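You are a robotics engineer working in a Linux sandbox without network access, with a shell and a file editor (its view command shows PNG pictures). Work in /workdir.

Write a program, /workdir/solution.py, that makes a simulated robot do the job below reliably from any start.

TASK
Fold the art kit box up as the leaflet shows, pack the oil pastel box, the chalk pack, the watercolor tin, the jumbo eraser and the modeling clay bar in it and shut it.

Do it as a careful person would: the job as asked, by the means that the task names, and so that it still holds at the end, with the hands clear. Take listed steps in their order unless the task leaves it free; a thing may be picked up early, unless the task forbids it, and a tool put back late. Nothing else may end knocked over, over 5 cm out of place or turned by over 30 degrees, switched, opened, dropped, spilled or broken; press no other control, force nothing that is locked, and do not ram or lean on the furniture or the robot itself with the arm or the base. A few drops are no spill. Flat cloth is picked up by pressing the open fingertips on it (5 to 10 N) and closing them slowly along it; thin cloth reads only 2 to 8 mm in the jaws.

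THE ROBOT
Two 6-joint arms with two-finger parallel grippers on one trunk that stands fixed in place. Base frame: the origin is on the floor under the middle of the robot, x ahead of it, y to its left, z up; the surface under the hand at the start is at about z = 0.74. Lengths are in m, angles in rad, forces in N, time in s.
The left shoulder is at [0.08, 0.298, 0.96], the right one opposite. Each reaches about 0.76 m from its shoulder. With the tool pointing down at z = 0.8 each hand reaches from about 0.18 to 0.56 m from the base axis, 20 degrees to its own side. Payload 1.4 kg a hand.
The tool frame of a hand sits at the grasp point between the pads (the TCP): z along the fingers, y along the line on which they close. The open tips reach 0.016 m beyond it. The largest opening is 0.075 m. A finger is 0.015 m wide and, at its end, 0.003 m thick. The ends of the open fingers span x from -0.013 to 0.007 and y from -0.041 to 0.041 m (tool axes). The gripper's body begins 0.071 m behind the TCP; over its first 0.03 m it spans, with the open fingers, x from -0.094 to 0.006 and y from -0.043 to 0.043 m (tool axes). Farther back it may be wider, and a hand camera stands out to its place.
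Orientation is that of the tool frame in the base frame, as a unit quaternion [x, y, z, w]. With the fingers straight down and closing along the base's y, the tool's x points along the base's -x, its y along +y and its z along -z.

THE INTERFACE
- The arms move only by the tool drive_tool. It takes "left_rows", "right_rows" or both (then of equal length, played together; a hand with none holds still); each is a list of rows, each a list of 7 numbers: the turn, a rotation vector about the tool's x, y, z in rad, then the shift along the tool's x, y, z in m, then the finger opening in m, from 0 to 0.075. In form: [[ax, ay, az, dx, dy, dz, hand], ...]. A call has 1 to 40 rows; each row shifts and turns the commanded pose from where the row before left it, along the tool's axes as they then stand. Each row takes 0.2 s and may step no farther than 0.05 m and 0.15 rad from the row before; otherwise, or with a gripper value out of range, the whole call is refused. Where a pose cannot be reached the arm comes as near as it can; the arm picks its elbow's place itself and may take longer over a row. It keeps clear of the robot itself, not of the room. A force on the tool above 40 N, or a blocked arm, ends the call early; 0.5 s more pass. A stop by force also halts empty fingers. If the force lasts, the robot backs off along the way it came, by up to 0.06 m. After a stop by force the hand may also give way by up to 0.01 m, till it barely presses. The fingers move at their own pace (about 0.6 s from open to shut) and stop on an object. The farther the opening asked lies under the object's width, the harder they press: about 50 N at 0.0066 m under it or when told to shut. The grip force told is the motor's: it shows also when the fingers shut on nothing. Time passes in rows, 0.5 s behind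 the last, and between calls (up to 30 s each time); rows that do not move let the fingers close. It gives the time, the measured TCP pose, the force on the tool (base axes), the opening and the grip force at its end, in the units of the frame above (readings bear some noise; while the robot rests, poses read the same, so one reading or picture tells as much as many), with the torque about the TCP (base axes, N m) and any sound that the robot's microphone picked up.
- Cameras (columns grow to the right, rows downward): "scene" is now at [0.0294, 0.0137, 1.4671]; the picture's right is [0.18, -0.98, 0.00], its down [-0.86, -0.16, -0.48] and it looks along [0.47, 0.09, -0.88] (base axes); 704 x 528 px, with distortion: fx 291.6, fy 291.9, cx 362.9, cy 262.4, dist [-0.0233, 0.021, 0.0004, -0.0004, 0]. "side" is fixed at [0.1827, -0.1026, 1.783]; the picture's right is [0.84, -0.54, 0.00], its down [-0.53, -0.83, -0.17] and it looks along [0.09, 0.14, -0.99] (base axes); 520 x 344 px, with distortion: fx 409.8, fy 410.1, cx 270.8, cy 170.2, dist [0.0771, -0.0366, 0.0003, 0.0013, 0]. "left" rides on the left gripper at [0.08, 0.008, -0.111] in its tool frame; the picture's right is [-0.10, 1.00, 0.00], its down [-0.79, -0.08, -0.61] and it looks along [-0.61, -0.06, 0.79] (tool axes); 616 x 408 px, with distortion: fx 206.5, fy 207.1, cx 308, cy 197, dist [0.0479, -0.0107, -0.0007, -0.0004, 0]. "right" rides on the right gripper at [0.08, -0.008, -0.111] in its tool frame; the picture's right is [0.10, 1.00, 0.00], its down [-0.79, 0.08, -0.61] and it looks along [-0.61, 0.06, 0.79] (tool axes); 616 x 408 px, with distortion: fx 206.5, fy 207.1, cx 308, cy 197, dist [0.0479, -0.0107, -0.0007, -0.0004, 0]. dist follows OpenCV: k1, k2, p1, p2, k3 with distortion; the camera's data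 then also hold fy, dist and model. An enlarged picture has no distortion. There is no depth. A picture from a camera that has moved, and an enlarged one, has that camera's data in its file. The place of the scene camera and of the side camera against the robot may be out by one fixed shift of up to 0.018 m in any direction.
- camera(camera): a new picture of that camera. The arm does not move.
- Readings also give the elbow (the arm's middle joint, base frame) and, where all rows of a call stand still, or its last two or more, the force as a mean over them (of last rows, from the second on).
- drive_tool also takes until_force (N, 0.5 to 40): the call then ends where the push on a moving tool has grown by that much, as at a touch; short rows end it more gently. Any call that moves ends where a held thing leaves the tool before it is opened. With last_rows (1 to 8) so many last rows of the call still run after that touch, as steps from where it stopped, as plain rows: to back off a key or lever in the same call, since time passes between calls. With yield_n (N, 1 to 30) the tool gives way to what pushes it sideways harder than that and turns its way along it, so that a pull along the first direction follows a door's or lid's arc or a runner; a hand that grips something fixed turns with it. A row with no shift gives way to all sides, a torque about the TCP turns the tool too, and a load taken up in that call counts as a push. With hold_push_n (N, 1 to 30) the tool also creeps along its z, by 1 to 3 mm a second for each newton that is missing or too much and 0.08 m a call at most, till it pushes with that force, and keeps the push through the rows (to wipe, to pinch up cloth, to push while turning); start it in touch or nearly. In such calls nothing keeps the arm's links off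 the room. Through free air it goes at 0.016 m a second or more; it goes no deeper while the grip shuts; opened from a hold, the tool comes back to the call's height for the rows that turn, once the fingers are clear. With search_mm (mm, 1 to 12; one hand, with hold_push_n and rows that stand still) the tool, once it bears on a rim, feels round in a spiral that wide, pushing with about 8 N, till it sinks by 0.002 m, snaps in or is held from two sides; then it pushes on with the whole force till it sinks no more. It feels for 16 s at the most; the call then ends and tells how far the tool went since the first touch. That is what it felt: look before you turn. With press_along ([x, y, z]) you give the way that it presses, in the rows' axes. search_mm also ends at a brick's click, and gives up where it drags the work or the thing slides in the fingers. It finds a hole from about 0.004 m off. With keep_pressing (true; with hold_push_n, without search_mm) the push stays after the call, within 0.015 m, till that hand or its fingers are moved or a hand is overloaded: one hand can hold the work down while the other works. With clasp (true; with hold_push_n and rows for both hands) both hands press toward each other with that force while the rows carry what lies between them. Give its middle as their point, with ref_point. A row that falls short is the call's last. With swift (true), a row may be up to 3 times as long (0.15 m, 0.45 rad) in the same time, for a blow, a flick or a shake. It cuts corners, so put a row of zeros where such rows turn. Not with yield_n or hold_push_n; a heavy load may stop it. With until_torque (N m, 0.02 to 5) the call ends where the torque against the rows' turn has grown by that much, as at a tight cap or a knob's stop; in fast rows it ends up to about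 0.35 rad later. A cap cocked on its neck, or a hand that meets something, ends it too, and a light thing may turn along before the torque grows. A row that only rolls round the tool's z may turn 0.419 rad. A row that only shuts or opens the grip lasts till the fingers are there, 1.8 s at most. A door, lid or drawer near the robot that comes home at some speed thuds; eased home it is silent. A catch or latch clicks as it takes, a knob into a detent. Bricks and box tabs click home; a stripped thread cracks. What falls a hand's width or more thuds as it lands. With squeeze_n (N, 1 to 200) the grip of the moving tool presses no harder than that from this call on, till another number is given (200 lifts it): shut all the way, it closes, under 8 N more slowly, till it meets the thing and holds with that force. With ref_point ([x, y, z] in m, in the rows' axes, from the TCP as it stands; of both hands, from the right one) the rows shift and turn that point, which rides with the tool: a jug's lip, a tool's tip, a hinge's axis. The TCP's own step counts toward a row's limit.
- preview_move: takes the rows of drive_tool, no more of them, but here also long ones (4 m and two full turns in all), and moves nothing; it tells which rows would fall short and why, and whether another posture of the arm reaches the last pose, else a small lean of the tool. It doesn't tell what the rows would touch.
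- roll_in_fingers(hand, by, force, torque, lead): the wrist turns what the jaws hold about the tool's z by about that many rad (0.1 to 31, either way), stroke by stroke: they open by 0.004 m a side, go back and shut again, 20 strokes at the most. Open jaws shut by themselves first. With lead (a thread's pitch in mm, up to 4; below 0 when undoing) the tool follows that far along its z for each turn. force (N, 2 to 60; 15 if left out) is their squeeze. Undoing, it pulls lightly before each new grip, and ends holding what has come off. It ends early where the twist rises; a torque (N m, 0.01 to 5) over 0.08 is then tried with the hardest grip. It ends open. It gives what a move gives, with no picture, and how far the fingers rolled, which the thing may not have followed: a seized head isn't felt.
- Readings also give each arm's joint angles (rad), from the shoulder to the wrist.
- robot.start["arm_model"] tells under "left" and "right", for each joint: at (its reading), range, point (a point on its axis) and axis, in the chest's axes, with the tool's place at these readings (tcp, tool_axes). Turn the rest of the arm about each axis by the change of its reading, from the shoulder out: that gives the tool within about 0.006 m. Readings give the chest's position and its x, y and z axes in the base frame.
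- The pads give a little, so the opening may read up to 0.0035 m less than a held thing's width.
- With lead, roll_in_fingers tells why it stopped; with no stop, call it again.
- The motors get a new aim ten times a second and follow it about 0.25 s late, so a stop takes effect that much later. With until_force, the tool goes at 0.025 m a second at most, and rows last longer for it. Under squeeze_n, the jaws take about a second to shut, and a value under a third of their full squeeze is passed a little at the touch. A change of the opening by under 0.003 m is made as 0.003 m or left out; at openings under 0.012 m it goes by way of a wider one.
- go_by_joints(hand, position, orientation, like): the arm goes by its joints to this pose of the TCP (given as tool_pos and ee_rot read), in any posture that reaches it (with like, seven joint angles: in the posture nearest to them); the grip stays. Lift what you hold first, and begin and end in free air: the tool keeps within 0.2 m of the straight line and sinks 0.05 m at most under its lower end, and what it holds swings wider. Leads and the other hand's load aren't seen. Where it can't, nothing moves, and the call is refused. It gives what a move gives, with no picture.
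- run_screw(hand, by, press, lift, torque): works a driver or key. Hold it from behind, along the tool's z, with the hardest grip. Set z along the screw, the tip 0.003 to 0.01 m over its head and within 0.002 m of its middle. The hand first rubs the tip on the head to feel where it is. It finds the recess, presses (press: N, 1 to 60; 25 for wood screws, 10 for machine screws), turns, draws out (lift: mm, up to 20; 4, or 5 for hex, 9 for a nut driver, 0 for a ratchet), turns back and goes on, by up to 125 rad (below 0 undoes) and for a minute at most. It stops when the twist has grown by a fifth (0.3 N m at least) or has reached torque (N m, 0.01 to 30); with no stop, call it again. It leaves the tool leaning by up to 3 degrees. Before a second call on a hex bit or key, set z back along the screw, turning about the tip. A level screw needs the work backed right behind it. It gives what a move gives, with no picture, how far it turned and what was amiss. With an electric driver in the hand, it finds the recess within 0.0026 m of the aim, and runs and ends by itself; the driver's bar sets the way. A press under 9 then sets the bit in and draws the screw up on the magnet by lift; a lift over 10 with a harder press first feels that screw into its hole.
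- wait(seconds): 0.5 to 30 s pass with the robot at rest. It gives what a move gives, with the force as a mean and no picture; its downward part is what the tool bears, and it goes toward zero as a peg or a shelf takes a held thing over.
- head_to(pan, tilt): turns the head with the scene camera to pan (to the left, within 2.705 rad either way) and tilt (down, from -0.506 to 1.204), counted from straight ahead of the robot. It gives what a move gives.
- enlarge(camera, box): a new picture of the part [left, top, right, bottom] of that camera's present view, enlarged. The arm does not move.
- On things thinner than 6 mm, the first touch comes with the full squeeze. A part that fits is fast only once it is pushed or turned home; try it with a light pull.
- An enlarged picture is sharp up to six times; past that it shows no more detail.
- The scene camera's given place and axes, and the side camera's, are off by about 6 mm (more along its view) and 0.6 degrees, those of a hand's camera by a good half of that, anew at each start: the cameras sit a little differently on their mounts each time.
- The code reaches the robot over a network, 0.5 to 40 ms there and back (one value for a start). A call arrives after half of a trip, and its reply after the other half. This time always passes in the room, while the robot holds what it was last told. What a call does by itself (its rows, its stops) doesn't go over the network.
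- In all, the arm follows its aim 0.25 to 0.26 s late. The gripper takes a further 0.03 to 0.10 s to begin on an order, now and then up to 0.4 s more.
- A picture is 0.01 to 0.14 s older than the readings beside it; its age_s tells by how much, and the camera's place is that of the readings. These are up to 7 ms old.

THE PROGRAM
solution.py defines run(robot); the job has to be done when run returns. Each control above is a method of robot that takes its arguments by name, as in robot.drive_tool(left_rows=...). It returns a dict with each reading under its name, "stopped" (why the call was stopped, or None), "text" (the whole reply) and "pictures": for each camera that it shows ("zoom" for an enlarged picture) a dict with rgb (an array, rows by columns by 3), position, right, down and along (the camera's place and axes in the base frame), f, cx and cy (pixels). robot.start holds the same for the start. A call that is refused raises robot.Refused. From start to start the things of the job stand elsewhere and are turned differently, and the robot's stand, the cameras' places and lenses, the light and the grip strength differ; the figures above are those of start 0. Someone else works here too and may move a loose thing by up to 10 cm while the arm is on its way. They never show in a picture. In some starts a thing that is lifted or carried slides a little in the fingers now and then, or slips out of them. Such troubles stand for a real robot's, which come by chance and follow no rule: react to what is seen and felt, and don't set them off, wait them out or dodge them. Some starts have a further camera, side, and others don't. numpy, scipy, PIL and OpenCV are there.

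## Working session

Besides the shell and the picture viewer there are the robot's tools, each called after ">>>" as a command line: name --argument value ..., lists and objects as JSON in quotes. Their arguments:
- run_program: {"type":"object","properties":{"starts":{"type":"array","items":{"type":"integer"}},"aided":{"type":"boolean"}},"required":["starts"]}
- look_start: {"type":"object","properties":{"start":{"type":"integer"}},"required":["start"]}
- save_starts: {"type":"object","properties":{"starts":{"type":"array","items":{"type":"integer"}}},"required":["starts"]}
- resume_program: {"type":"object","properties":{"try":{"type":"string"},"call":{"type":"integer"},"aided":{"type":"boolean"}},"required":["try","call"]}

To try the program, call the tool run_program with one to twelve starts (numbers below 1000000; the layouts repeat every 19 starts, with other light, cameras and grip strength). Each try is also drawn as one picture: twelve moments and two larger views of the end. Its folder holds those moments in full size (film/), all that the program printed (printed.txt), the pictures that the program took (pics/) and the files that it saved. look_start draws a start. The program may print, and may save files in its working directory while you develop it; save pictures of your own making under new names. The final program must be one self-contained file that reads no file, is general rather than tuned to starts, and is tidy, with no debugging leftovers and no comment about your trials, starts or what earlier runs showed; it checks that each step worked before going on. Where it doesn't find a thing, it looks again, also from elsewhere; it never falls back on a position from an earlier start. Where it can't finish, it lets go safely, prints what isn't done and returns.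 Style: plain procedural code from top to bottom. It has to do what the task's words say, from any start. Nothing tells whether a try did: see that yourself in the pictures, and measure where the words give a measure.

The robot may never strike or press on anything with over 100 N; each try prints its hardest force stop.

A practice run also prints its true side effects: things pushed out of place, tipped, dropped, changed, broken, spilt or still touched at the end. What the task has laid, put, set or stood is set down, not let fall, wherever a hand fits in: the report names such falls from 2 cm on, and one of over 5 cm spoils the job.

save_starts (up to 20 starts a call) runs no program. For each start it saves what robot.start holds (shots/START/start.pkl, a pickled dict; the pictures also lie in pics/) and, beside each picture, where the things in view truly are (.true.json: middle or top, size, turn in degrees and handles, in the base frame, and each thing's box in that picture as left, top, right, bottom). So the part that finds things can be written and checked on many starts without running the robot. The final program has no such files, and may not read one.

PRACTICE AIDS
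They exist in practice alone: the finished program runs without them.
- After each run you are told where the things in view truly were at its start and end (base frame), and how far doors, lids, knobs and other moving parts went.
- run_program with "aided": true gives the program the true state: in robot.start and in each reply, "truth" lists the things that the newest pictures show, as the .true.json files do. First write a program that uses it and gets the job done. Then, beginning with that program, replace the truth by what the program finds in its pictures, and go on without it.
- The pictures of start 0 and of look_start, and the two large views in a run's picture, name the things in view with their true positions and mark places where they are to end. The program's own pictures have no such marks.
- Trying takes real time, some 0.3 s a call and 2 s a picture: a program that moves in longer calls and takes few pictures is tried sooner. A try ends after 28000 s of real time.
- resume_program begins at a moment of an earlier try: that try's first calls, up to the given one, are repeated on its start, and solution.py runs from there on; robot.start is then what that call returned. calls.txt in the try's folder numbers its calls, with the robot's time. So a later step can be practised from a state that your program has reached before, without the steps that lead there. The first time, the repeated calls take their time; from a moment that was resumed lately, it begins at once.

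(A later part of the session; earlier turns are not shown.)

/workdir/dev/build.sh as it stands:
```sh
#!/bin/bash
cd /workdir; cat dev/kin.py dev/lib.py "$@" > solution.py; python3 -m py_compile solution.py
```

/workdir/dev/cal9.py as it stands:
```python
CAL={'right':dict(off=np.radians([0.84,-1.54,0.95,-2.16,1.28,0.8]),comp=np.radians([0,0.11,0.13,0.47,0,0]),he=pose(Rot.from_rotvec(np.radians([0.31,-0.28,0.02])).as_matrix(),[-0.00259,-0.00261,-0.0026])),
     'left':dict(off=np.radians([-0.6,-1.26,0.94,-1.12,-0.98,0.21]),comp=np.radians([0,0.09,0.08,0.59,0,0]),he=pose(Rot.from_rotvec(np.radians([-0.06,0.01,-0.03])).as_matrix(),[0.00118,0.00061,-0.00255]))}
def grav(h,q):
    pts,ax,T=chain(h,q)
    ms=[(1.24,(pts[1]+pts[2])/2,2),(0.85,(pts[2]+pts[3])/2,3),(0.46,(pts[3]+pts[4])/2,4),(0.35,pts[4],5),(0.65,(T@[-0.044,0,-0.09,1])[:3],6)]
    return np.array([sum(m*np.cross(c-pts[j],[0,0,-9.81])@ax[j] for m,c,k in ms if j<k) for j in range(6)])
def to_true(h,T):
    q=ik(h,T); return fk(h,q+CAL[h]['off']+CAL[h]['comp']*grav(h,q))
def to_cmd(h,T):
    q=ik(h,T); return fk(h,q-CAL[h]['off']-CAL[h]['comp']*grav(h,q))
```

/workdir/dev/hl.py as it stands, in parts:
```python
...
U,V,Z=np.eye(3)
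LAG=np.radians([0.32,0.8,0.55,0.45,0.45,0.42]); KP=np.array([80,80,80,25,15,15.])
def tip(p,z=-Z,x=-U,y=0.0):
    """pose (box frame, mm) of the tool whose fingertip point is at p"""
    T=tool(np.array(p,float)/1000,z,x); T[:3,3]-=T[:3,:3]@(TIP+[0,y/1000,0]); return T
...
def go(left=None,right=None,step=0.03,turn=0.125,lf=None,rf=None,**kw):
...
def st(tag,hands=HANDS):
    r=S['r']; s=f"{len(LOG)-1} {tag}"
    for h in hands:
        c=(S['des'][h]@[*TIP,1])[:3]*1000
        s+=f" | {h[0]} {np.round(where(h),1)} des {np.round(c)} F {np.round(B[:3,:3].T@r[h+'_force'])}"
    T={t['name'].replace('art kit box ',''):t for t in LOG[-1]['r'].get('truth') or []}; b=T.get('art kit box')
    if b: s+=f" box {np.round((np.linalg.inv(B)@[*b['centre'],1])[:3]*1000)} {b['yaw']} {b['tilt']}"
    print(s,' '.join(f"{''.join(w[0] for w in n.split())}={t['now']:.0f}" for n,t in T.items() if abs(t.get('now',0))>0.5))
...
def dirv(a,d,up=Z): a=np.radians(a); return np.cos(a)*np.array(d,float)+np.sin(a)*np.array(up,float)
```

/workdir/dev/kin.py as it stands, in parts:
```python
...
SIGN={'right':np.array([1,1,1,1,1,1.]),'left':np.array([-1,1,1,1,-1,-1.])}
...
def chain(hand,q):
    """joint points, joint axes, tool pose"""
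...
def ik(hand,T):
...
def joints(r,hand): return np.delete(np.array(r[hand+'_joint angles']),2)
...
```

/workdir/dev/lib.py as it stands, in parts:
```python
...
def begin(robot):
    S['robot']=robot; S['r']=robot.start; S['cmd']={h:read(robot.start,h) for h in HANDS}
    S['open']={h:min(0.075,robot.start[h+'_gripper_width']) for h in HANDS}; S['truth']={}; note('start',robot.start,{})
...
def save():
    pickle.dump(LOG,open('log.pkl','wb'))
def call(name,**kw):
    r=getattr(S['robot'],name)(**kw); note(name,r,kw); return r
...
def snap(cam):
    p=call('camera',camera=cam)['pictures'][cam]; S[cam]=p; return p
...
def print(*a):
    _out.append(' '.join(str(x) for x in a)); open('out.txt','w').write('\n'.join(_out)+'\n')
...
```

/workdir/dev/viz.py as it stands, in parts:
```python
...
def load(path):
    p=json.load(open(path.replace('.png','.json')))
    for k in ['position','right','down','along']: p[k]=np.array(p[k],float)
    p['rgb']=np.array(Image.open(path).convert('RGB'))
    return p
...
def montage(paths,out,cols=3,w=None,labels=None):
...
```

```bash
cd /workdir; R=$(ls -dt runs/* | head -1); echo $R; tail -n +5 $R/out.txt
```

```text
runs/010_start9
5 down | l [-1.8 69.1  5.8] des [-0. 70.  5.] F [-0. -0.  3.] | r [-132.7  -41.     9.5] des [-132.  -40.   11.] F [1. 1. 2.] box [-0.  0.  1.] 172.0 0 
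6 down | l [-2.6 70.2  3.2] des [-0. 70.  3.] F [-1.  2. 14.] | r [-133.   -41.7    4.9] des [-131.  -40.    6.] F [-1. -3.  5.] box [-0.  0.  1.] 172.0 0 
7 push | r [-103.2  -35.    13. ] des [-127.  -40.    5.] F [-0.  0. -1.] box [ 6. -1.  1.] 174.0 0 
9 a3 | r [-99.9 -31.2  17.7] des [-127.  -40.    7.] F [ 1.  2. -3.] box [ 6. -1.  1.] 174.0 0 
10 a6 | r [-99.3 -31.5  19.1] des [-127.  -40.   10.] F [-1. -0. -2.] box [ 6. -1.  1.] 174.0 0 
11 a10 | r [-99.2 -30.7  22.2] des [-126.  -40.   14.] F [ 0.  0. -1.] box [ 6. -1.  1.] 174.0 0 
12 a15 | r [-100.2  -32.6   26.1] des [-125.  -40.   18.] F [-1.  0. -3.] box [ 6. -1.  1.] 174.0 0 
13 a20 | r [-99.9 -34.9  28.6] des [-124.  -40.   23.] F [-2.  0. -4.] box [ 6. -1.  1.] 174.0 0 
14 a30 | r [-100.3  -38.7   34. ] des [-120.  -40.   31.] F [-1.  1. -3.] box [ 6. -1.  1.] 174.0 0 
17 released | l [-0.1 67.9  3.3] des [-0. 70.  3.] F [-1.  3. 14.] | r [-136.8  -42.7   36.1] des [-138.  -40.   35.] F [ 3.  3. -2.] box [ 6. -1.  1.] 174.0 0 
21 flap | r [ -30.1 -341.5   30. ] des [ -30. -341.   33.] F [-1.  0.  2.] box [ 6. -1.  1.] 174.0 0 
22 down | r [ -30.3 -340.9   28.5] des [ -30. -340.   29.] F [ 1. -2.  4.] box [ 6. -1.  1.] 174.0 0 
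23 push | r [ -29.6 -332.    29.4] des [ -30. -335.   28.] F [  2. -11.  -1.] box [ 6. -1.  1.] 174.0 0 
24 a3 | r [ -28.8 -331.7   29.3] des [ -30. -335.   30.] F [ 2. -9.  0.] box [ 6. -1.  1.] 174.0 0 
25 a6 | r [ -28.7 -331.6   29.3] des [ -30. -335.   33.] F [ 2. -9.  0.] box [ 6. -1.  1.] 174.0 0 
26 a10 | r [ -29.2 -331.7   29.2] des [ -30. -335.   36.] F [-0. -5. -0.] box [ 6. -1.  1.] 174.0 0 
27 a15 | r [ -28.8 -331.7   29.4] des [ -30. -334.   40.] F [ 1. -7. -3.] box [ 6. -1.  1.] 174.0 0 
28 a20 | r [ -32.  -316.    40.4] des [ -30. -333.   43.] F [ 3. -4. -2.] box [ 6. -0.  1.] 174.0 0 
29 a30 | r [ -33.5 -310.1   45.8] des [ -30. -330.   50.] F [ 3. -5. -3.] box [ 6. -1.  1.] 174.0 0 
32 released | l [-0.1 68.   3.2] des [-0. 70.  3.] F [-2.  3. 14.] | r [ -31.1 -358.6   50. ] des [ -30. -358.   52.] F [-5.  5.  2.] box [ 6. -1.  1.] 174.0 0 
```

```bash
cd /workdir; ls runs/010_start9/pics/*.png | tr '\n' ' '; python3 - <<'E'
import sys; sys.path.insert(0,'/workdir/dev')
from viz import *
R='runs/010_start9/pics/'
f=sorted(glob.glob(R+'*right.png'))[1:]
montage([np.array(Image.open(x).convert('RGB').crop((190,90,430,250))) for x in f],'/tmp/a.png',3,w=480,labels=[x[-13:] for x in f])
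E
```

```text
runs/010_start9/pics/000_left.png runs/010_start9/pics/000_right.png runs/010_start9/pics/000_scene.png runs/010_start9/pics/000_side.png runs/010_start9/pics/003_side.png runs/010_start9/pics/009_right.png runs/010_start9/pics/017_right.png runs/010_start9/pics/019_right.png runs/010_start9/pics/023_side.png runs/010_start9/pics/024_right.png runs/010_start9/pics/034_right.png runs/010_start9/pics/036_right.png 
```

View /tmp/a.png

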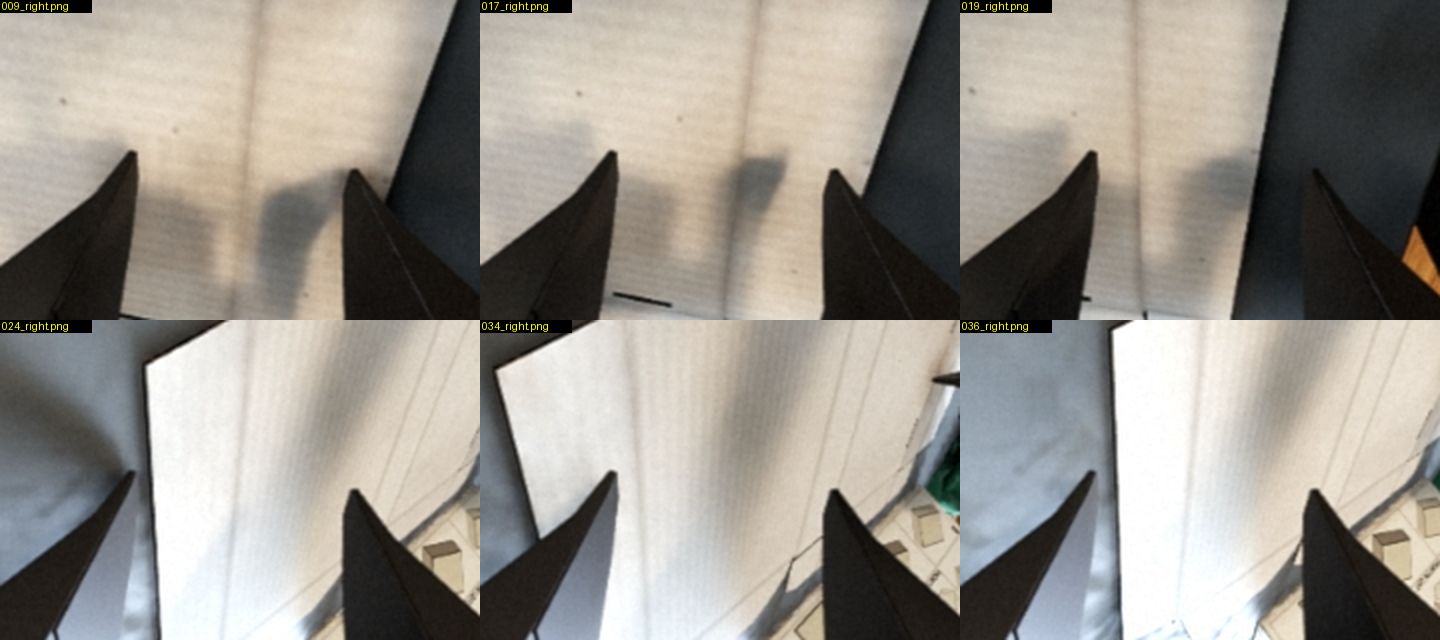

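```bash
cd /workdir; cat > /tmp/r.py <<'E'
import sys; sys.path.insert(0,'/workdir/dev')
from fitcam import *
np.set_printoptions(precision=2,suppress=True,linewidth=200)
def get(runs):
  D=[]
  for run in runs:
    log=pickle.load(open(f'runs/{run}/log.pkl','rb'))
    for h in SIGN:
      for i,e in enumerate(log):
        if e['name']!='drive_tool' or h+'_rows' not in e['kw'] or 'out of reach' in e['r']['text']: continue
        r=e['r']; q=joints(r,h); pts,ax,T=chain(h,q); J=np.c_[np.cross(ax,T[:3,3]-pts),ax].T
        D.append((J,ik(h,e['cmd'][h])-q,np.r_[r[h+'_force'],r[h+'_moment']],h,i))
  return D
for runs in (['004_start9','004_start7','004_start2','003_start9'],['009_start9','010_start9']):
  D=get(runs); F=np.array([d[2] for d in D]); print('std',F.std(0))
  for name,fn in [('lsq3',lambda J,t,x:np.linalg.solve(J[:3]@J[:3].T+x[6]**2*np.eye(3),J[:3]@t)),('first3',lambda J,t,x:np.linalg.solve(J[:3,:3].T,t[:3])),
                ('full',lambda J,t,x:np.linalg.solve(J@J.T+x[6]**2*np.eye(6),J@t)[:3])]:
    res=lambda x:np.array([-fn(J,x[:6]*dq,x)-w[:3] for J,dq,w,_,_ in D])
    s=least_squares(lambda x:res(x).ravel(),[80,80,80,20,10,10,0.02],loss='soft_l1'); print(name,s.x,res(s.x).std(0))
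D=get(['010_start9'])
for J,dq,w,h,i in D:
    if h=='right': print(i,np.degrees(dq),-J.T@w,w)
E
python3 /tmp/r.py
```

```text
std [4.45 3.88 0.97 0.06 0.05 0.06]
lsq3 [ 83.28  43.49 279.87   7.61 -15.94  64.08  -0.19] [2.6  2.5  0.88]
first3 [ 51.82 -13.68  90.83  20.    10.    10.     0.02] [2.88 2.84 1.32]
full [37.82 49.47 67.79 -1.1  19.63  7.04  0.08] [2.39 2.25 0.76]
std [2.22 3.64 3.93 0.09 0.05 0.06]
lsq3 [ 98.27  84.07  77.68  13.59  -1.59 -14.37   0.14] [1.8  2.04 1.48]
first3 [44.14 36.38 22.97 20.   10.   10.    0.02] [1.75 2.46 2.18]
full [42.85 61.09 46.63  0.52 26.1   5.01  0.08] [1.68 1.98 1.31]
2 [-0.24 -0.75  0.56 -0.3  -0.04 -0.41] [-0.31  0.23  0.46  0.22  0.2  -0.09] [-0.1   1.8   0.7  -0.01 -0.04 -0.08]
4 [ 0.39  0.47 -0.57 -0.35  0.82  0.65] [ 0.13 -0.13 -0.32 -0.21 -0.1   0.12] [ 0.1  -1.1   0.1   0.    0.05  0.11]
5 [ 0.21  0.67  0.16 -0.09  0.36  0.58] [ 0.04  0.71  0.94  0.3  -0.11  0.1 ] [ 1.6   0.9   1.9  -0.01  0.08  0.03]
6 [-0.45  0.97 -0.03 -0.2   0.3  -0.23] [ 0.23  0.64 -0.56 -0.79 -0.17 -0.01] [-1.4  -2.4   5.3   0.09  0.1   0.02]
7 [-0.38  0.63 -0.83 -1.43  0.98 -0.59] [-0.08 -0.31 -0.08  0.07  0.17 -0.04] [ 0.    0.5  -1.4   0.01  0.06 -0.03]
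9 [-0.41 -0.56 -0.46 -0.22  0.68 -0.48] [-0.09 -0.31  0.53  0.63  0.21  0.04] [ 1.6   1.4  -3.2   0.12 -0.03  0.03]
10 [-0.39 -0.85 -0.56  0.29  0.58 -0.58] [-0.19 -0.73 -0.79 -0.22  0.35 -0.13] [-1.5  -0.1  -2.2   0.09  0.04 -0.03]
11 [-0.46 -0.74 -0.62  0.69  0.41 -0.65] [-0.03 -0.16  0.08  0.18  0.14  0.02] [ 0.4   0.3  -1.2   0.1   0.02  0.03]
12 [-0.56 -0.71 -0.67  0.25  0.14 -0.66] [-0.11 -0.7  -0.5   0.01  0.33 -0.11] [-0.6   0.3  -2.8   0.09  0.04 -0.05]
13 [-0.42 -0.89 -0.6   0.33 -0.18 -0.68] [-0.37 -0.94 -0.78 -0.07  0.41 -0.14] [-1.6   0.7  -3.5   0.02 -0.05 -0.04]
14 [-0.42 -1.05 -0.72 -0.   -0.47 -0.51] [-0.27 -0.82 -0.56 -0.01  0.26 -0.1 ] [-0.9   0.8  -3.1  -0.08 -0.03 -0.05]
16 [ 0.18 -0.37  0.09  0.42 -0.37  0.55] [-0.03  0.33  1.57  1.1  -0.06  0.18] [ 3.5   2.7  -1.9   0.   -0.02  0.05]
18 [-0.13  0.16  0.09  0.05 -0.68  0.78] [-0.9  -0.59 -1.52 -0.92 -0.11 -0.04] [-2.9   5.1   0.   -0.09 -0.02  0.11]
19 [ 0.25  0.2   0.97 -0.56 -0.69  0.42] [-0.1   0.37 -0.21 -0.53  0.01 -0.06] [-0.7   0.5   2.1   0.05  0.05  0.09]
22 [ 0.24  0.6   0.85 -0.78 -0.74  0.36] [ 0.47  1.54  0.91 -0.18 -0.02 -0.02] [ 0.3  -2.2   4.   -0.15  0.    0.04]
23 [ 1.59  0.1   1.23  1.79 -3.4   0.82] [ 2.67  1.33  2.66  1.64 -1.07  0.36] [  0.4  -10.8   -0.7   -0.26   0.06   0.06]
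24 [ 1.54  0.25  0.85  3.36 -3.3   0.78] [ 2.32  1.35  2.32  1.24 -0.79  0.24] [ 0.5  -9.3   0.3  -0.14  0.06  0.01]
25 [ 1.55  0.1   0.84  3.55 -3.19  0.74] [ 2.19  1.49  2.49  1.31 -0.69  0.24] [ 1.2  -9.2   0.5  -0.17  0.06  0.01]
26 [ 1.36 -0.39  1.    3.62 -3.39  0.72] [ 1.59  0.52  1.07  0.7  -0.69  0.16] [-1.   -5.4  -0.4  -0.15  0.02 -0.03]
27 [ 1.42 -0.78  1.18  3.7  -3.21  0.71] [ 1.91  0.13  1.66  1.55 -0.85  0.3 ] [ 0.3  -7.4  -3.3  -0.16  0.02 -0.04]
28 [ 0.19 -0.62  0.62  1.2  -1.6   0.52] [ 0.52  0.47  1.51  1.13 -0.15  0.28] [ 2.7  -4.   -1.5  -0.1  -0.05  0.13]
29 [ 0.05 -1.38  0.83  0.07 -0.42  0.28] [ 0.95 -0.02  1.47  1.45 -0.32  0.3 ] [ 2.2  -4.9  -3.4  -0.08 -0.06  0.01]
31 [-0.34  0.64 -0.66  0.68  0.27 -0.34] [-0.53 -0.58 -1.99 -1.5  -0.07 -0.25] [-4.4   5.6   1.7  -0.02  0.01 -0.07]
```

```bash
cd /workdir
sed -i 's/KP=np.array(\[80,80,80,25,15,15.\])/KP=np.array([80,80,80,15,12,12.])/' dev/hl.py
cat > dev/e3.py <<'E'
def run(robot):
    begin(robot)
    call('head_to',pan=-0.2,tilt=1.1)
    L=lambda z: tip([0,70,z],z=dirv(50,[0.2,-1,0],-Z),x=V)
    R=lambda p: tip(p,z=dirv(80,V,-Z),x=-U)
    go(L(150),R([0,-300,120]),lw=0,rw=0); snap('side'); snap('right')
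    go(L(20),R([0,-368,30]));
    go(L(5),R([0,-367,5]),step=0.015); st('down')
    go(L(3),R([0,-367,0.5]),lf=[0,0,-10],step=0.002); st('down')
    go(right=R([0,-362,0]),rf=[0,6,-1]); st('push',['right']); snap('right')
    go(right=R([0,-361,25]),rf=[0,6,0]); st('lift',['right']); snap('right'); snap('side')
    go(right=R([0,-385,25]),rf=[0,0,0]); snap('side'); st('released',['right'])
    R=lambda p: tip(p,z=dirv(87,V,-Z),x=-V)
    go(right=[tip([0,-380,100]),tip([-100,-150,120],x=-V),R([-150,-40,40]),R([-169,-40,6])]); snap('right'); st('side',['right'])
    go(right=R([-169,-40,0.5]),step=0.002); st('down',['right'])
    go(right=R([-166,-40,0]),rf=[7,0,-1]); st('push',['right']); snap('right')
    go(right=R([-161,-40,25]),rf=[7,0,0]); st('lift',['right']); snap('right')
    go(right=R([-180,-40,25]),rf=[0,0,0]); snap('right'); st('released',['right'])
    save()
E
dev/build.sh dev/cal9.py dev/hl.py dev/e3.py; python3 dev/mock.py 9
```

```text
mock ok 23 calls 18 s
```

>>> run_program --starts '[9]' --aided true

```text
start 9: the program ran to its end; ended at 20 s after 23 calls; force stops 0; side effects: art box is still touched; picture: runs/011_start9/film.png
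truly, at the start (base frame, m): art kit box middle [0.394, -0.123, 0.741], turned 172.0 degrees; oil pastel box middle [0.494, 0.243, 0.754], turned -76.0 degrees; art kit box inside top [0.394, -0.125, 0.743], turned 172.0 degrees; chalk pack middle [0.416, 0.239, 0.755], turned -80.0 degrees; watercolor tin middle [0.347, 0.213, 0.753], turned -76.0 degrees; jumbo eraser middle [0.281, 0.212, 0.754], turned -80.0 degrees; modeling clay bar middle [0.227, 0.188, 0.755], turned -76.0 degrees; art kit box right side middle [0.257, -0.105, 0.741], turned to 0.0 degrees (shut 90.0, open 0.0); art kit box right front ear middle [0.273, 0.012, 0.741], turned to -0.0 degrees (shut 90.0, open 0.0); art kit box front wall middle [0.41, -0.006, 0.741], turned to -0.0 degrees (shut 90.0, open 0.0); art kit box wall top middle [0.414, 0.024, 0.741], turned to -0.0 degrees (shut 90.0, open 0.0); supplies mat middle [0.366, 0.223, 0.742], turned -78.0 degrees; art kit box right back ear middle [0.242, -0.221, 0.741], turned to 0.0 degrees (shut 90.0, open 0.0); art kit box inner wall middle [0.418, 0.053, 0.741], turned to -0.0 degrees (shut 90.0, open 0.0); art kit box back wall middle [0.378, -0.24, 0.741], turned to -0.0 degrees (shut 90.0, open 0.0); art kit box left front ear middle [0.546, -0.025, 0.741], turned to -0.0 degrees (shut 90.0, open 0.0)
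truly, at the end (base frame, m): art kit box middle [0.401, -0.124, 0.741], turned 174.0 degrees; oil pastel box middle [0.494, 0.243, 0.754], turned -76.0 degrees; art kit box inside top [0.401, -0.126, 0.743], turned 174.0 degrees; chalk pack middle [0.416, 0.239, 0.755], turned -80.0 degrees; watercolor tin middle [0.347, 0.213, 0.753], turned -76.0 degrees; jumbo eraser middle [0.281, 0.212, 0.754], turned -80.0 degrees; modeling clay bar middle [0.227, 0.188, 0.755], turned -76.0 degrees; art kit box front wall middle [0.413, -0.007, 0.742], turned to 0.1 degrees (shut 90.0, open 0.0); art kit box wall top middle [0.416, 0.023, 0.742], turned to -0.0 degrees (shut 90.0, open 0.0); art kit box right side middle [0.264, -0.11, 0.742], turned to 0.5 degrees (shut 90.0, open 0.0); art kit box inner wall middle [0.42, 0.052, 0.742], turned to -0.0 degrees (shut 90.0, open 0.0); art kit box right back ear middle [0.252, -0.227, 0.742], turned to 0.0 degrees (shut 90.0, open 0.0); art kit box right front ear middle [0.276, 0.007, 0.742], turned to 0.0 degrees (shut 90.0, open 0.0); art kit box left front ear middle [0.551, -0.022, 0.742], turned to 0.1 degrees (shut 90.0, open 0.0); art kit box left side middle [0.538, -0.139, 0.742], turned to 0.0 degrees (shut 90.0, open 0.0); art kit box back wall middle [0.389, -0.242, 0.741], turned to -0.0 degrees (shut 90.0, open 0.0)
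truly, parts that move: art kit box right side turns from 90 (shut) to 0 (open) degrees: 0 at the start, 0 to 0.5 on the way, 0.5 at the end; art kit box right front ear turns from 90 (shut) to 0 (open) degrees: -0 at the start, -0 to -0 on the way, 0 at the end; art kit box front wall turns from 90 (shut) to 0 (open) degrees: -0 at the start, -0 to 0.1 on the way, 0.1 at the end; art kit box wall top turns from 90 (shut) to 0 (open) degrees: -0 at the start, -0 to -0 on the way, -0 at the end; art kit box right back ear turns from 90 (shut) to 0 (open) degrees: 0 at the start, 0 to 0 on the way, 0 at the end; art kit box inner wall turns from 90 (shut) to 0 (open) degrees: -0 at the start, -0 to -0 on the way, -0 at the end; art kit box back wall turns from 90 (shut) to 0 (open) degrees: -0 at the start, -0 to -0 on the way, -0 at the end; art kit box left front ear turns from 90 (shut) to 0 (open) degrees: -0 at the start, -0 to 0.1 on the way, 0.1 at the end
```

```bash
cd /workdir; R=$(ls -dt runs/* | head -1); echo $R; cat $R/out.txt
```

```text
runs/011_start9
6 down | l [-1.1 70.3  5.7] des [-0. 70.  5.] F [-3.  2.  3.] | r [  -0.9 -367.1    3.8] des [   0. -367.    5.] F [-2.  2.  1.] box [-0.  0.  1.] 172.0 0 
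7 down | l [-2.7 70.6  3.2] des [-0. 70.  3.] F [-4.  3. 13.] | r [  -1.9 -366.7   -0.9] des [   0. -367.    1.] F [1. 0. 3.] box [-0.  0.  1.] 172.0 0 
8 push | r [  -1.  -357.8   -0.1] des [   0. -362.    0.] F [ 3. -8. -0.] box [-0.  0.  1.] 172.0 0 
10 lift | r [  -1.  -356.5   24.1] des [   0. -361.   25.] F [-0. -5. -3.] box [-0.  0.  1.] 172.0 0 l=3
14 released | r [  -1.6 -385.1   24.1] des [   0. -385.   25.] F [-5.  4.  1.] box [-0.  0.  1.] 172.0 0 
16 side | r [-169.3  -41.9    4.2] des [-169.  -40.    6.] F [2. 0. 2.] box [-0.  0.  1.] 172.0 0 
17 down | r [-170.1  -42.4    0.3] des [-169.  -40.    1.] F [ 1. -0.  3.] box [-0.  0.  1.] 172.0 0 
18 push | r [-158.2  -45.3    1. ] des [-166.  -40.    0.] F [-5. -1.  0.] box [ 5. -0.  1.] 174.0 0 
20 lift | r [-130.6  -28.5   35.1] des [-161.  -40.   25.] F [-0.  0. -2.] box [ 7. -0.  2.] 174.0 0 
23 released | r [-177.3  -40.8   26.6] des [-180.  -40.   25.] F [ 3.  2. -1.] box [ 7. -0.  1.] 174.0 0 
```

```bash
cd /workdir; ls -la . dev; cat dev/kin.py dev/lib.py
```

```text
.:
total 48
drwxr-xr-x  8 agent agent  4096 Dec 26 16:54 .
drwxr-xr-x 22 root  root   4096 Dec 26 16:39 ..
drwxr-xr-x  2 agent agent  4096 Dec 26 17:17 __pycache__
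drwxr-xr-x  2 agent agent  4096 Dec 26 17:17 dev
drwxr-xr-x  2 agent agent  4096 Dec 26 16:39 pics
drwxr-xr-x 14 agent agent  4096 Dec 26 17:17 runs
drwxr-xr-x 21 agent agent  4096 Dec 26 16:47 shots
-rw-r--r--  1 agent agent 11275 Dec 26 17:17 solution.py
drwxr-xr-x  3 agent agent  4096 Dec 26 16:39 start0

dev:
total 72
drwxr-xr-x 2 agent agent 4096 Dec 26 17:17 .
drwxr-xr-x 8 agent agent 4096 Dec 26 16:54 ..
-rw-r--r-- 1 agent agent 1990 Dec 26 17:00 armfit.py
-rwxr-xr-x 1 agent agent  105 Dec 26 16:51 build.sh
-rw-r--r-- 1 agent agent 2576 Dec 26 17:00 bundle.py
-rw-r--r-- 1 agent agent  873 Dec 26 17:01 cal9.py
-rw-r--r-- 1 agent agent 1080 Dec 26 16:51 e1.py
-rw-r--r-- 1 agent agent 1285 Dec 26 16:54 e2.py
-rw-r--r-- 1 agent agent 1128 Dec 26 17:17 e3.py
-rw-r--r-- 1 agent agent 1432 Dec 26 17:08 e4.py
-rw-r--r-- 1 agent agent 6223 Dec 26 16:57 fitcam.py
-rw-r--r-- 1 agent agent 2778 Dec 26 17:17 hl.py
-rw-r--r-- 1 agent agent 2243 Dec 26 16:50 kin.py
-rw-r--r-- 1 agent agent 4253 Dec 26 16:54 lib.py
-rw-r--r-- 1 agent agent 2288 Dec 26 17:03 mock.py
-rw-r--r-- 1 agent agent 1304 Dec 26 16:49 viz.py
import numpy as np
from scipy.spatial.transform import Rotation as Rot
SIGN={'right':np.array([1,1,1,1,1,1.]),'left':np.array([-1,1,1,1,-1,-1.])}
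BASE={'right':np.array([0.06,-0.3,0.96]),'left':np.array([0.06,0.3,0.96])}
LO=np.array([-2.583,-1.536,0.035,-1.536,0.035,-2.059]); HI=np.array([3.019,2.059,3.054,1.536,3.107,2.059])
def rx(a): c,s=np.cos(a),np.sin(a); return np.array([[1,0,0],[0,c,-s],[0,s,c]])
def ry(a): c,s=np.cos(a),np.sin(a); return np.array([[c,0,s],[0,1,0],[-s,0,c]])
def rz(a): c,s=np.cos(a),np.sin(a); return np.array([[c,-s,0],[s,c,0],[0,0,1]])
def pose(R,p):
    T=np.eye(4); T[:3,:3]=R; T[:3,3]=p; return T
def chain(hand,q):
    """joint points, joint axes, tool pose"""
    s=SIGN[hand]
    R1=rz(s[0]*q[0]); sh=BASE[hand]+R1@[0.02,0,0]
    R2=R1@ry(q[1]); el=sh+R2@[0,0,0.264]
    R3=R2@ry(q[2]); wr=el+R3@[-0.06,0,0.245]
    R4=R3@ry(q[3]); w=wr+R4@[0,0,0.074]
    R5=R4@rx(s[4]*(q[4]-np.pi/2)); R6=R5@rz(s[5]*q[5])
    tcp=w+R6@[0.044,0,0.1663]
    pts=np.array([BASE[hand],sh,el,wr,w,w]); ax=np.array([[0,0,s[0]],R1[:,1],R1[:,1],R1[:,1],s[4]*R4[:,0],s[5]*R5[:,2]])
    return pts,ax,pose(R6,tcp)
def fk(hand,q): return chain(hand,q)[2]
def ik(hand,T):
    s=SIGN[hand]; R=T[:3,:3]; w=T[:3,3]-R@[0.044,0,0.1663]-BASE[hand]
    a1=np.arctan2(w[1],w[0]); M=rz(-a1)@R
    a5=-np.arcsin(np.clip(M[1,2],-1,1)); pit=np.arctan2(M[0,2],M[2,2])%(2*np.pi); a6=np.arctan2(M[1,0],M[1,1])
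    r=np.hypot(w[0],w[1])-0.02-0.074*np.sin(pit); z=w[2]-0.074*np.cos(pit)
    L1=0.264; L2=np.hypot(0.245,0.06); off=np.arctan2(0.06,0.245)
    c=(r*r+z*z-L1*L1-L2*L2)/(2*L1*L2)
    if abs(c)>1: return None
    b=np.arccos(c); q2=np.arctan2(r,z)-np.arctan2(L2*np.sin(b),L1+L2*np.cos(b)); q3=b+off
    return np.array([s[0]*a1,q2,q3,pit-q2-q3,s[4]*a5+np.pi/2,s[5]*a6])
def margin(hand,T):
    q=ik(hand,T)
    if q is None: return -1.
    return min((q-LO).min(),(HI-q).min(),q[2]-0.24-0.15)
def joints(r,hand): return np.delete(np.array(r[hand+'_joint angles']),2)
def read(r,hand): return pose(Rot.from_quat(r[hand+'_ee_rot']).as_matrix(),r[hand+'_tool_pos'])
def tool(p,z,x):
    z=np.array(z,float); z/=np.linalg.norm(z); x=np.array(x,float); x=x-z*(x@z); x/=np.linalg.norm(x)
    return pose(np.column_stack([x,np.cross(z,x),z]),p)
import pickle, time
np.set_printoptions(precision=4,suppress=True,linewidth=200)
S={}; LOG=[]
HANDS=('left','right')
def begin(robot):
    S['robot']=robot; S['r']=robot.start; S['cmd']={h:read(robot.start,h) for h in HANDS}
    S['open']={h:min(0.075,robot.start[h+'_gripper_width']) for h in HANDS}; S['truth']={}; note('start',robot.start,{})
def note(name,r,kw):
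    if 'left_tool_pos' in r: S['r']=r
    for t in r.get('truth') or []: S['truth'][t['name'].replace('art kit box ','')]=t
    LOG.append(dict(name=name,kw=kw,cmd={h:S['cmd'][h].copy() for h in HANDS},r={k:v for k,v in r.items() if k!='pictures'}))
def save():
    pickle.dump(LOG,open('log.pkl','wb'))
def call(name,**kw):
    r=getattr(S['robot'],name)(**kw); note(name,r,kw); return r
def between(A,B,t):
    return pose(A[:3,:3]@Rot.from_rotvec(t*Rot.from_matrix(A[:3,:3].T@B[:3,:3]).as_rotvec()).as_matrix(),A[:3,3]+t*(B[:3,3]-A[:3,3]))
def gap(A,B): return np.linalg.norm(A[:3,3]-B[:3,3]), Rot.from_matrix(A[:3,:3].T@B[:3,:3]).magnitude()
def drive(left=None,right=None,step=0.03,turn=0.13,lw=None,rw=None,hold=0,**kw):
    """left/right: pose or list of poses (equal length)"""
    paths={h:(p if isinstance(p,list) else [p]) for h,p in (('left',left),('right',right)) if p is not None}
    for h,w in (('left',lw),('right',rw)):
        if w is not None: S['open'][h]=w
    n=max(len(p) for p in paths.values()); cur={h:S['cmd'][h] for h in paths}; seq=[]
    for i in range(n):
        tgt={h:p[min(i,len(p)-1)] for h,p in paths.items()}
        k=max(1,max(int(np.ceil(max(gap(cur[h],tgt[h])[0]/step,gap(cur[h],tgt[h])[1]/turn))) for h in paths))
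        for j in range(1,k+1): seq.append({h:between(cur[h],tgt[h],j/k) for h in paths})
        cur=tgt
    seq+= [seq[-1]]*hold
    for a in range(0,len(seq),40):
        rows={h:[] for h in paths}
        for s in seq[a:a+40]:
            for h in paths:
                D=np.linalg.inv(S['cmd'][h])@s[h]
                rows[h].append([float(x) for x in [*Rot.from_matrix(D[:3,:3]).as_rotvec(),*D[:3,3],S['open'][h]]]); S['cmd'][h]=s[h]
        r=call('drive_tool',**{h+'_rows':v for h,v in rows.items()},**kw)
        odd=[l for l in r['text'].split('\n') if not any(l.startswith(x) for x in ('time','left_','right_','chest','head pan','left joints allow','right joints allow'))]
        if odd or r['stopped']: print('   !',r['stopped'],odd)
        if r['stopped'] or any('out of reach' in l for l in odd):
            for h in paths: S['cmd'][h]=read(r,h)
            break
    return r
def show(tag,hands=HANDS):
    r=S['r']
    for h in hands:
        M=read(r,h); C=S['cmd'][h]
        print(f"{len(LOG)-1} t={r['time']} {tag} {h[0]} p={M[:3,3]} err={np.round((M[:3,3]-C[:3,3])*1000,1)} rot={np.round(np.degrees(Rot.from_matrix(M[:3,:3]@C[:3,:3].T).as_rotvec()),1)} F={r[h+'_force']} w={r[h+'_gripper_width']}")
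def project(p,P):
    d=np.asarray(P,float)-p['position']
    z=d@p['along']; x=d@p['right']/z; y=d@p['down']/z
    if p.get('dist') is not None:
        k1,k2,p1,p2,k3=p['dist']; r2=x*x+y*y; s=1+k1*r2+k2*r2*r2+k3*r2**3
        x,y=x*s+2*p1*x*y+p2*(r2+2*x*x), y*s+p1*(r2+2*y*y)+2*p2*x*y
    return np.stack([p['cx']+p['f']*x,p['cy']+p.get('fy',p['f'])*y],-1)
def snap(cam):
    p=call('camera',camera=cam)['pictures'][cam]; S[cam]=p; return p
def zoom(cam,P,half):
    p=S.get(cam) or snap(cam); u,v=project(p,P); w=half*p['f']/((np.array(P)-p['position'])@p['along']); H,W=p['rgb'].shape[:2]; h=w*H/W
    u=np.clip(u,w,W-w); v=np.clip(v,h,H-h)
    return call('enlarge',camera=cam,box=[int(u-w),int(v-h),int(u+w),int(v+h)])['pictures']['zoom']
def angles(tag=''):
    r=S['r']; T={t['name'].replace('art kit box ',''):t for t in LOG[-1]['r'].get('truth') or []}
    b=T.get('art kit box',{})
    print(len(LOG)-1,tag,b.get('centre'),b.get('yaw'),b.get('tilt'),{''.join(w[0] for w in n.split()):t['now'] for n,t in T.items() if 'now' in t})
_out=[]
def print(*a):
    _out.append(' '.join(str(x) for x in a)); open('out.txt','w').write('\n'.join(_out)+'\n')
def boxframe():
    t=S['truth']['art kit box']; a=np.radians(t['yaw']-180)
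    return pose(rz(a),[t['centre'][0],t['centre'][1],0.740])
PARK={'left':tool([0.28,0.40,0.97],[0,0,-1],[-1,0,0]),'right':tool([0.27,-0.52,0.97],[0,0,-1],[-0.8,0.6,0])}
```

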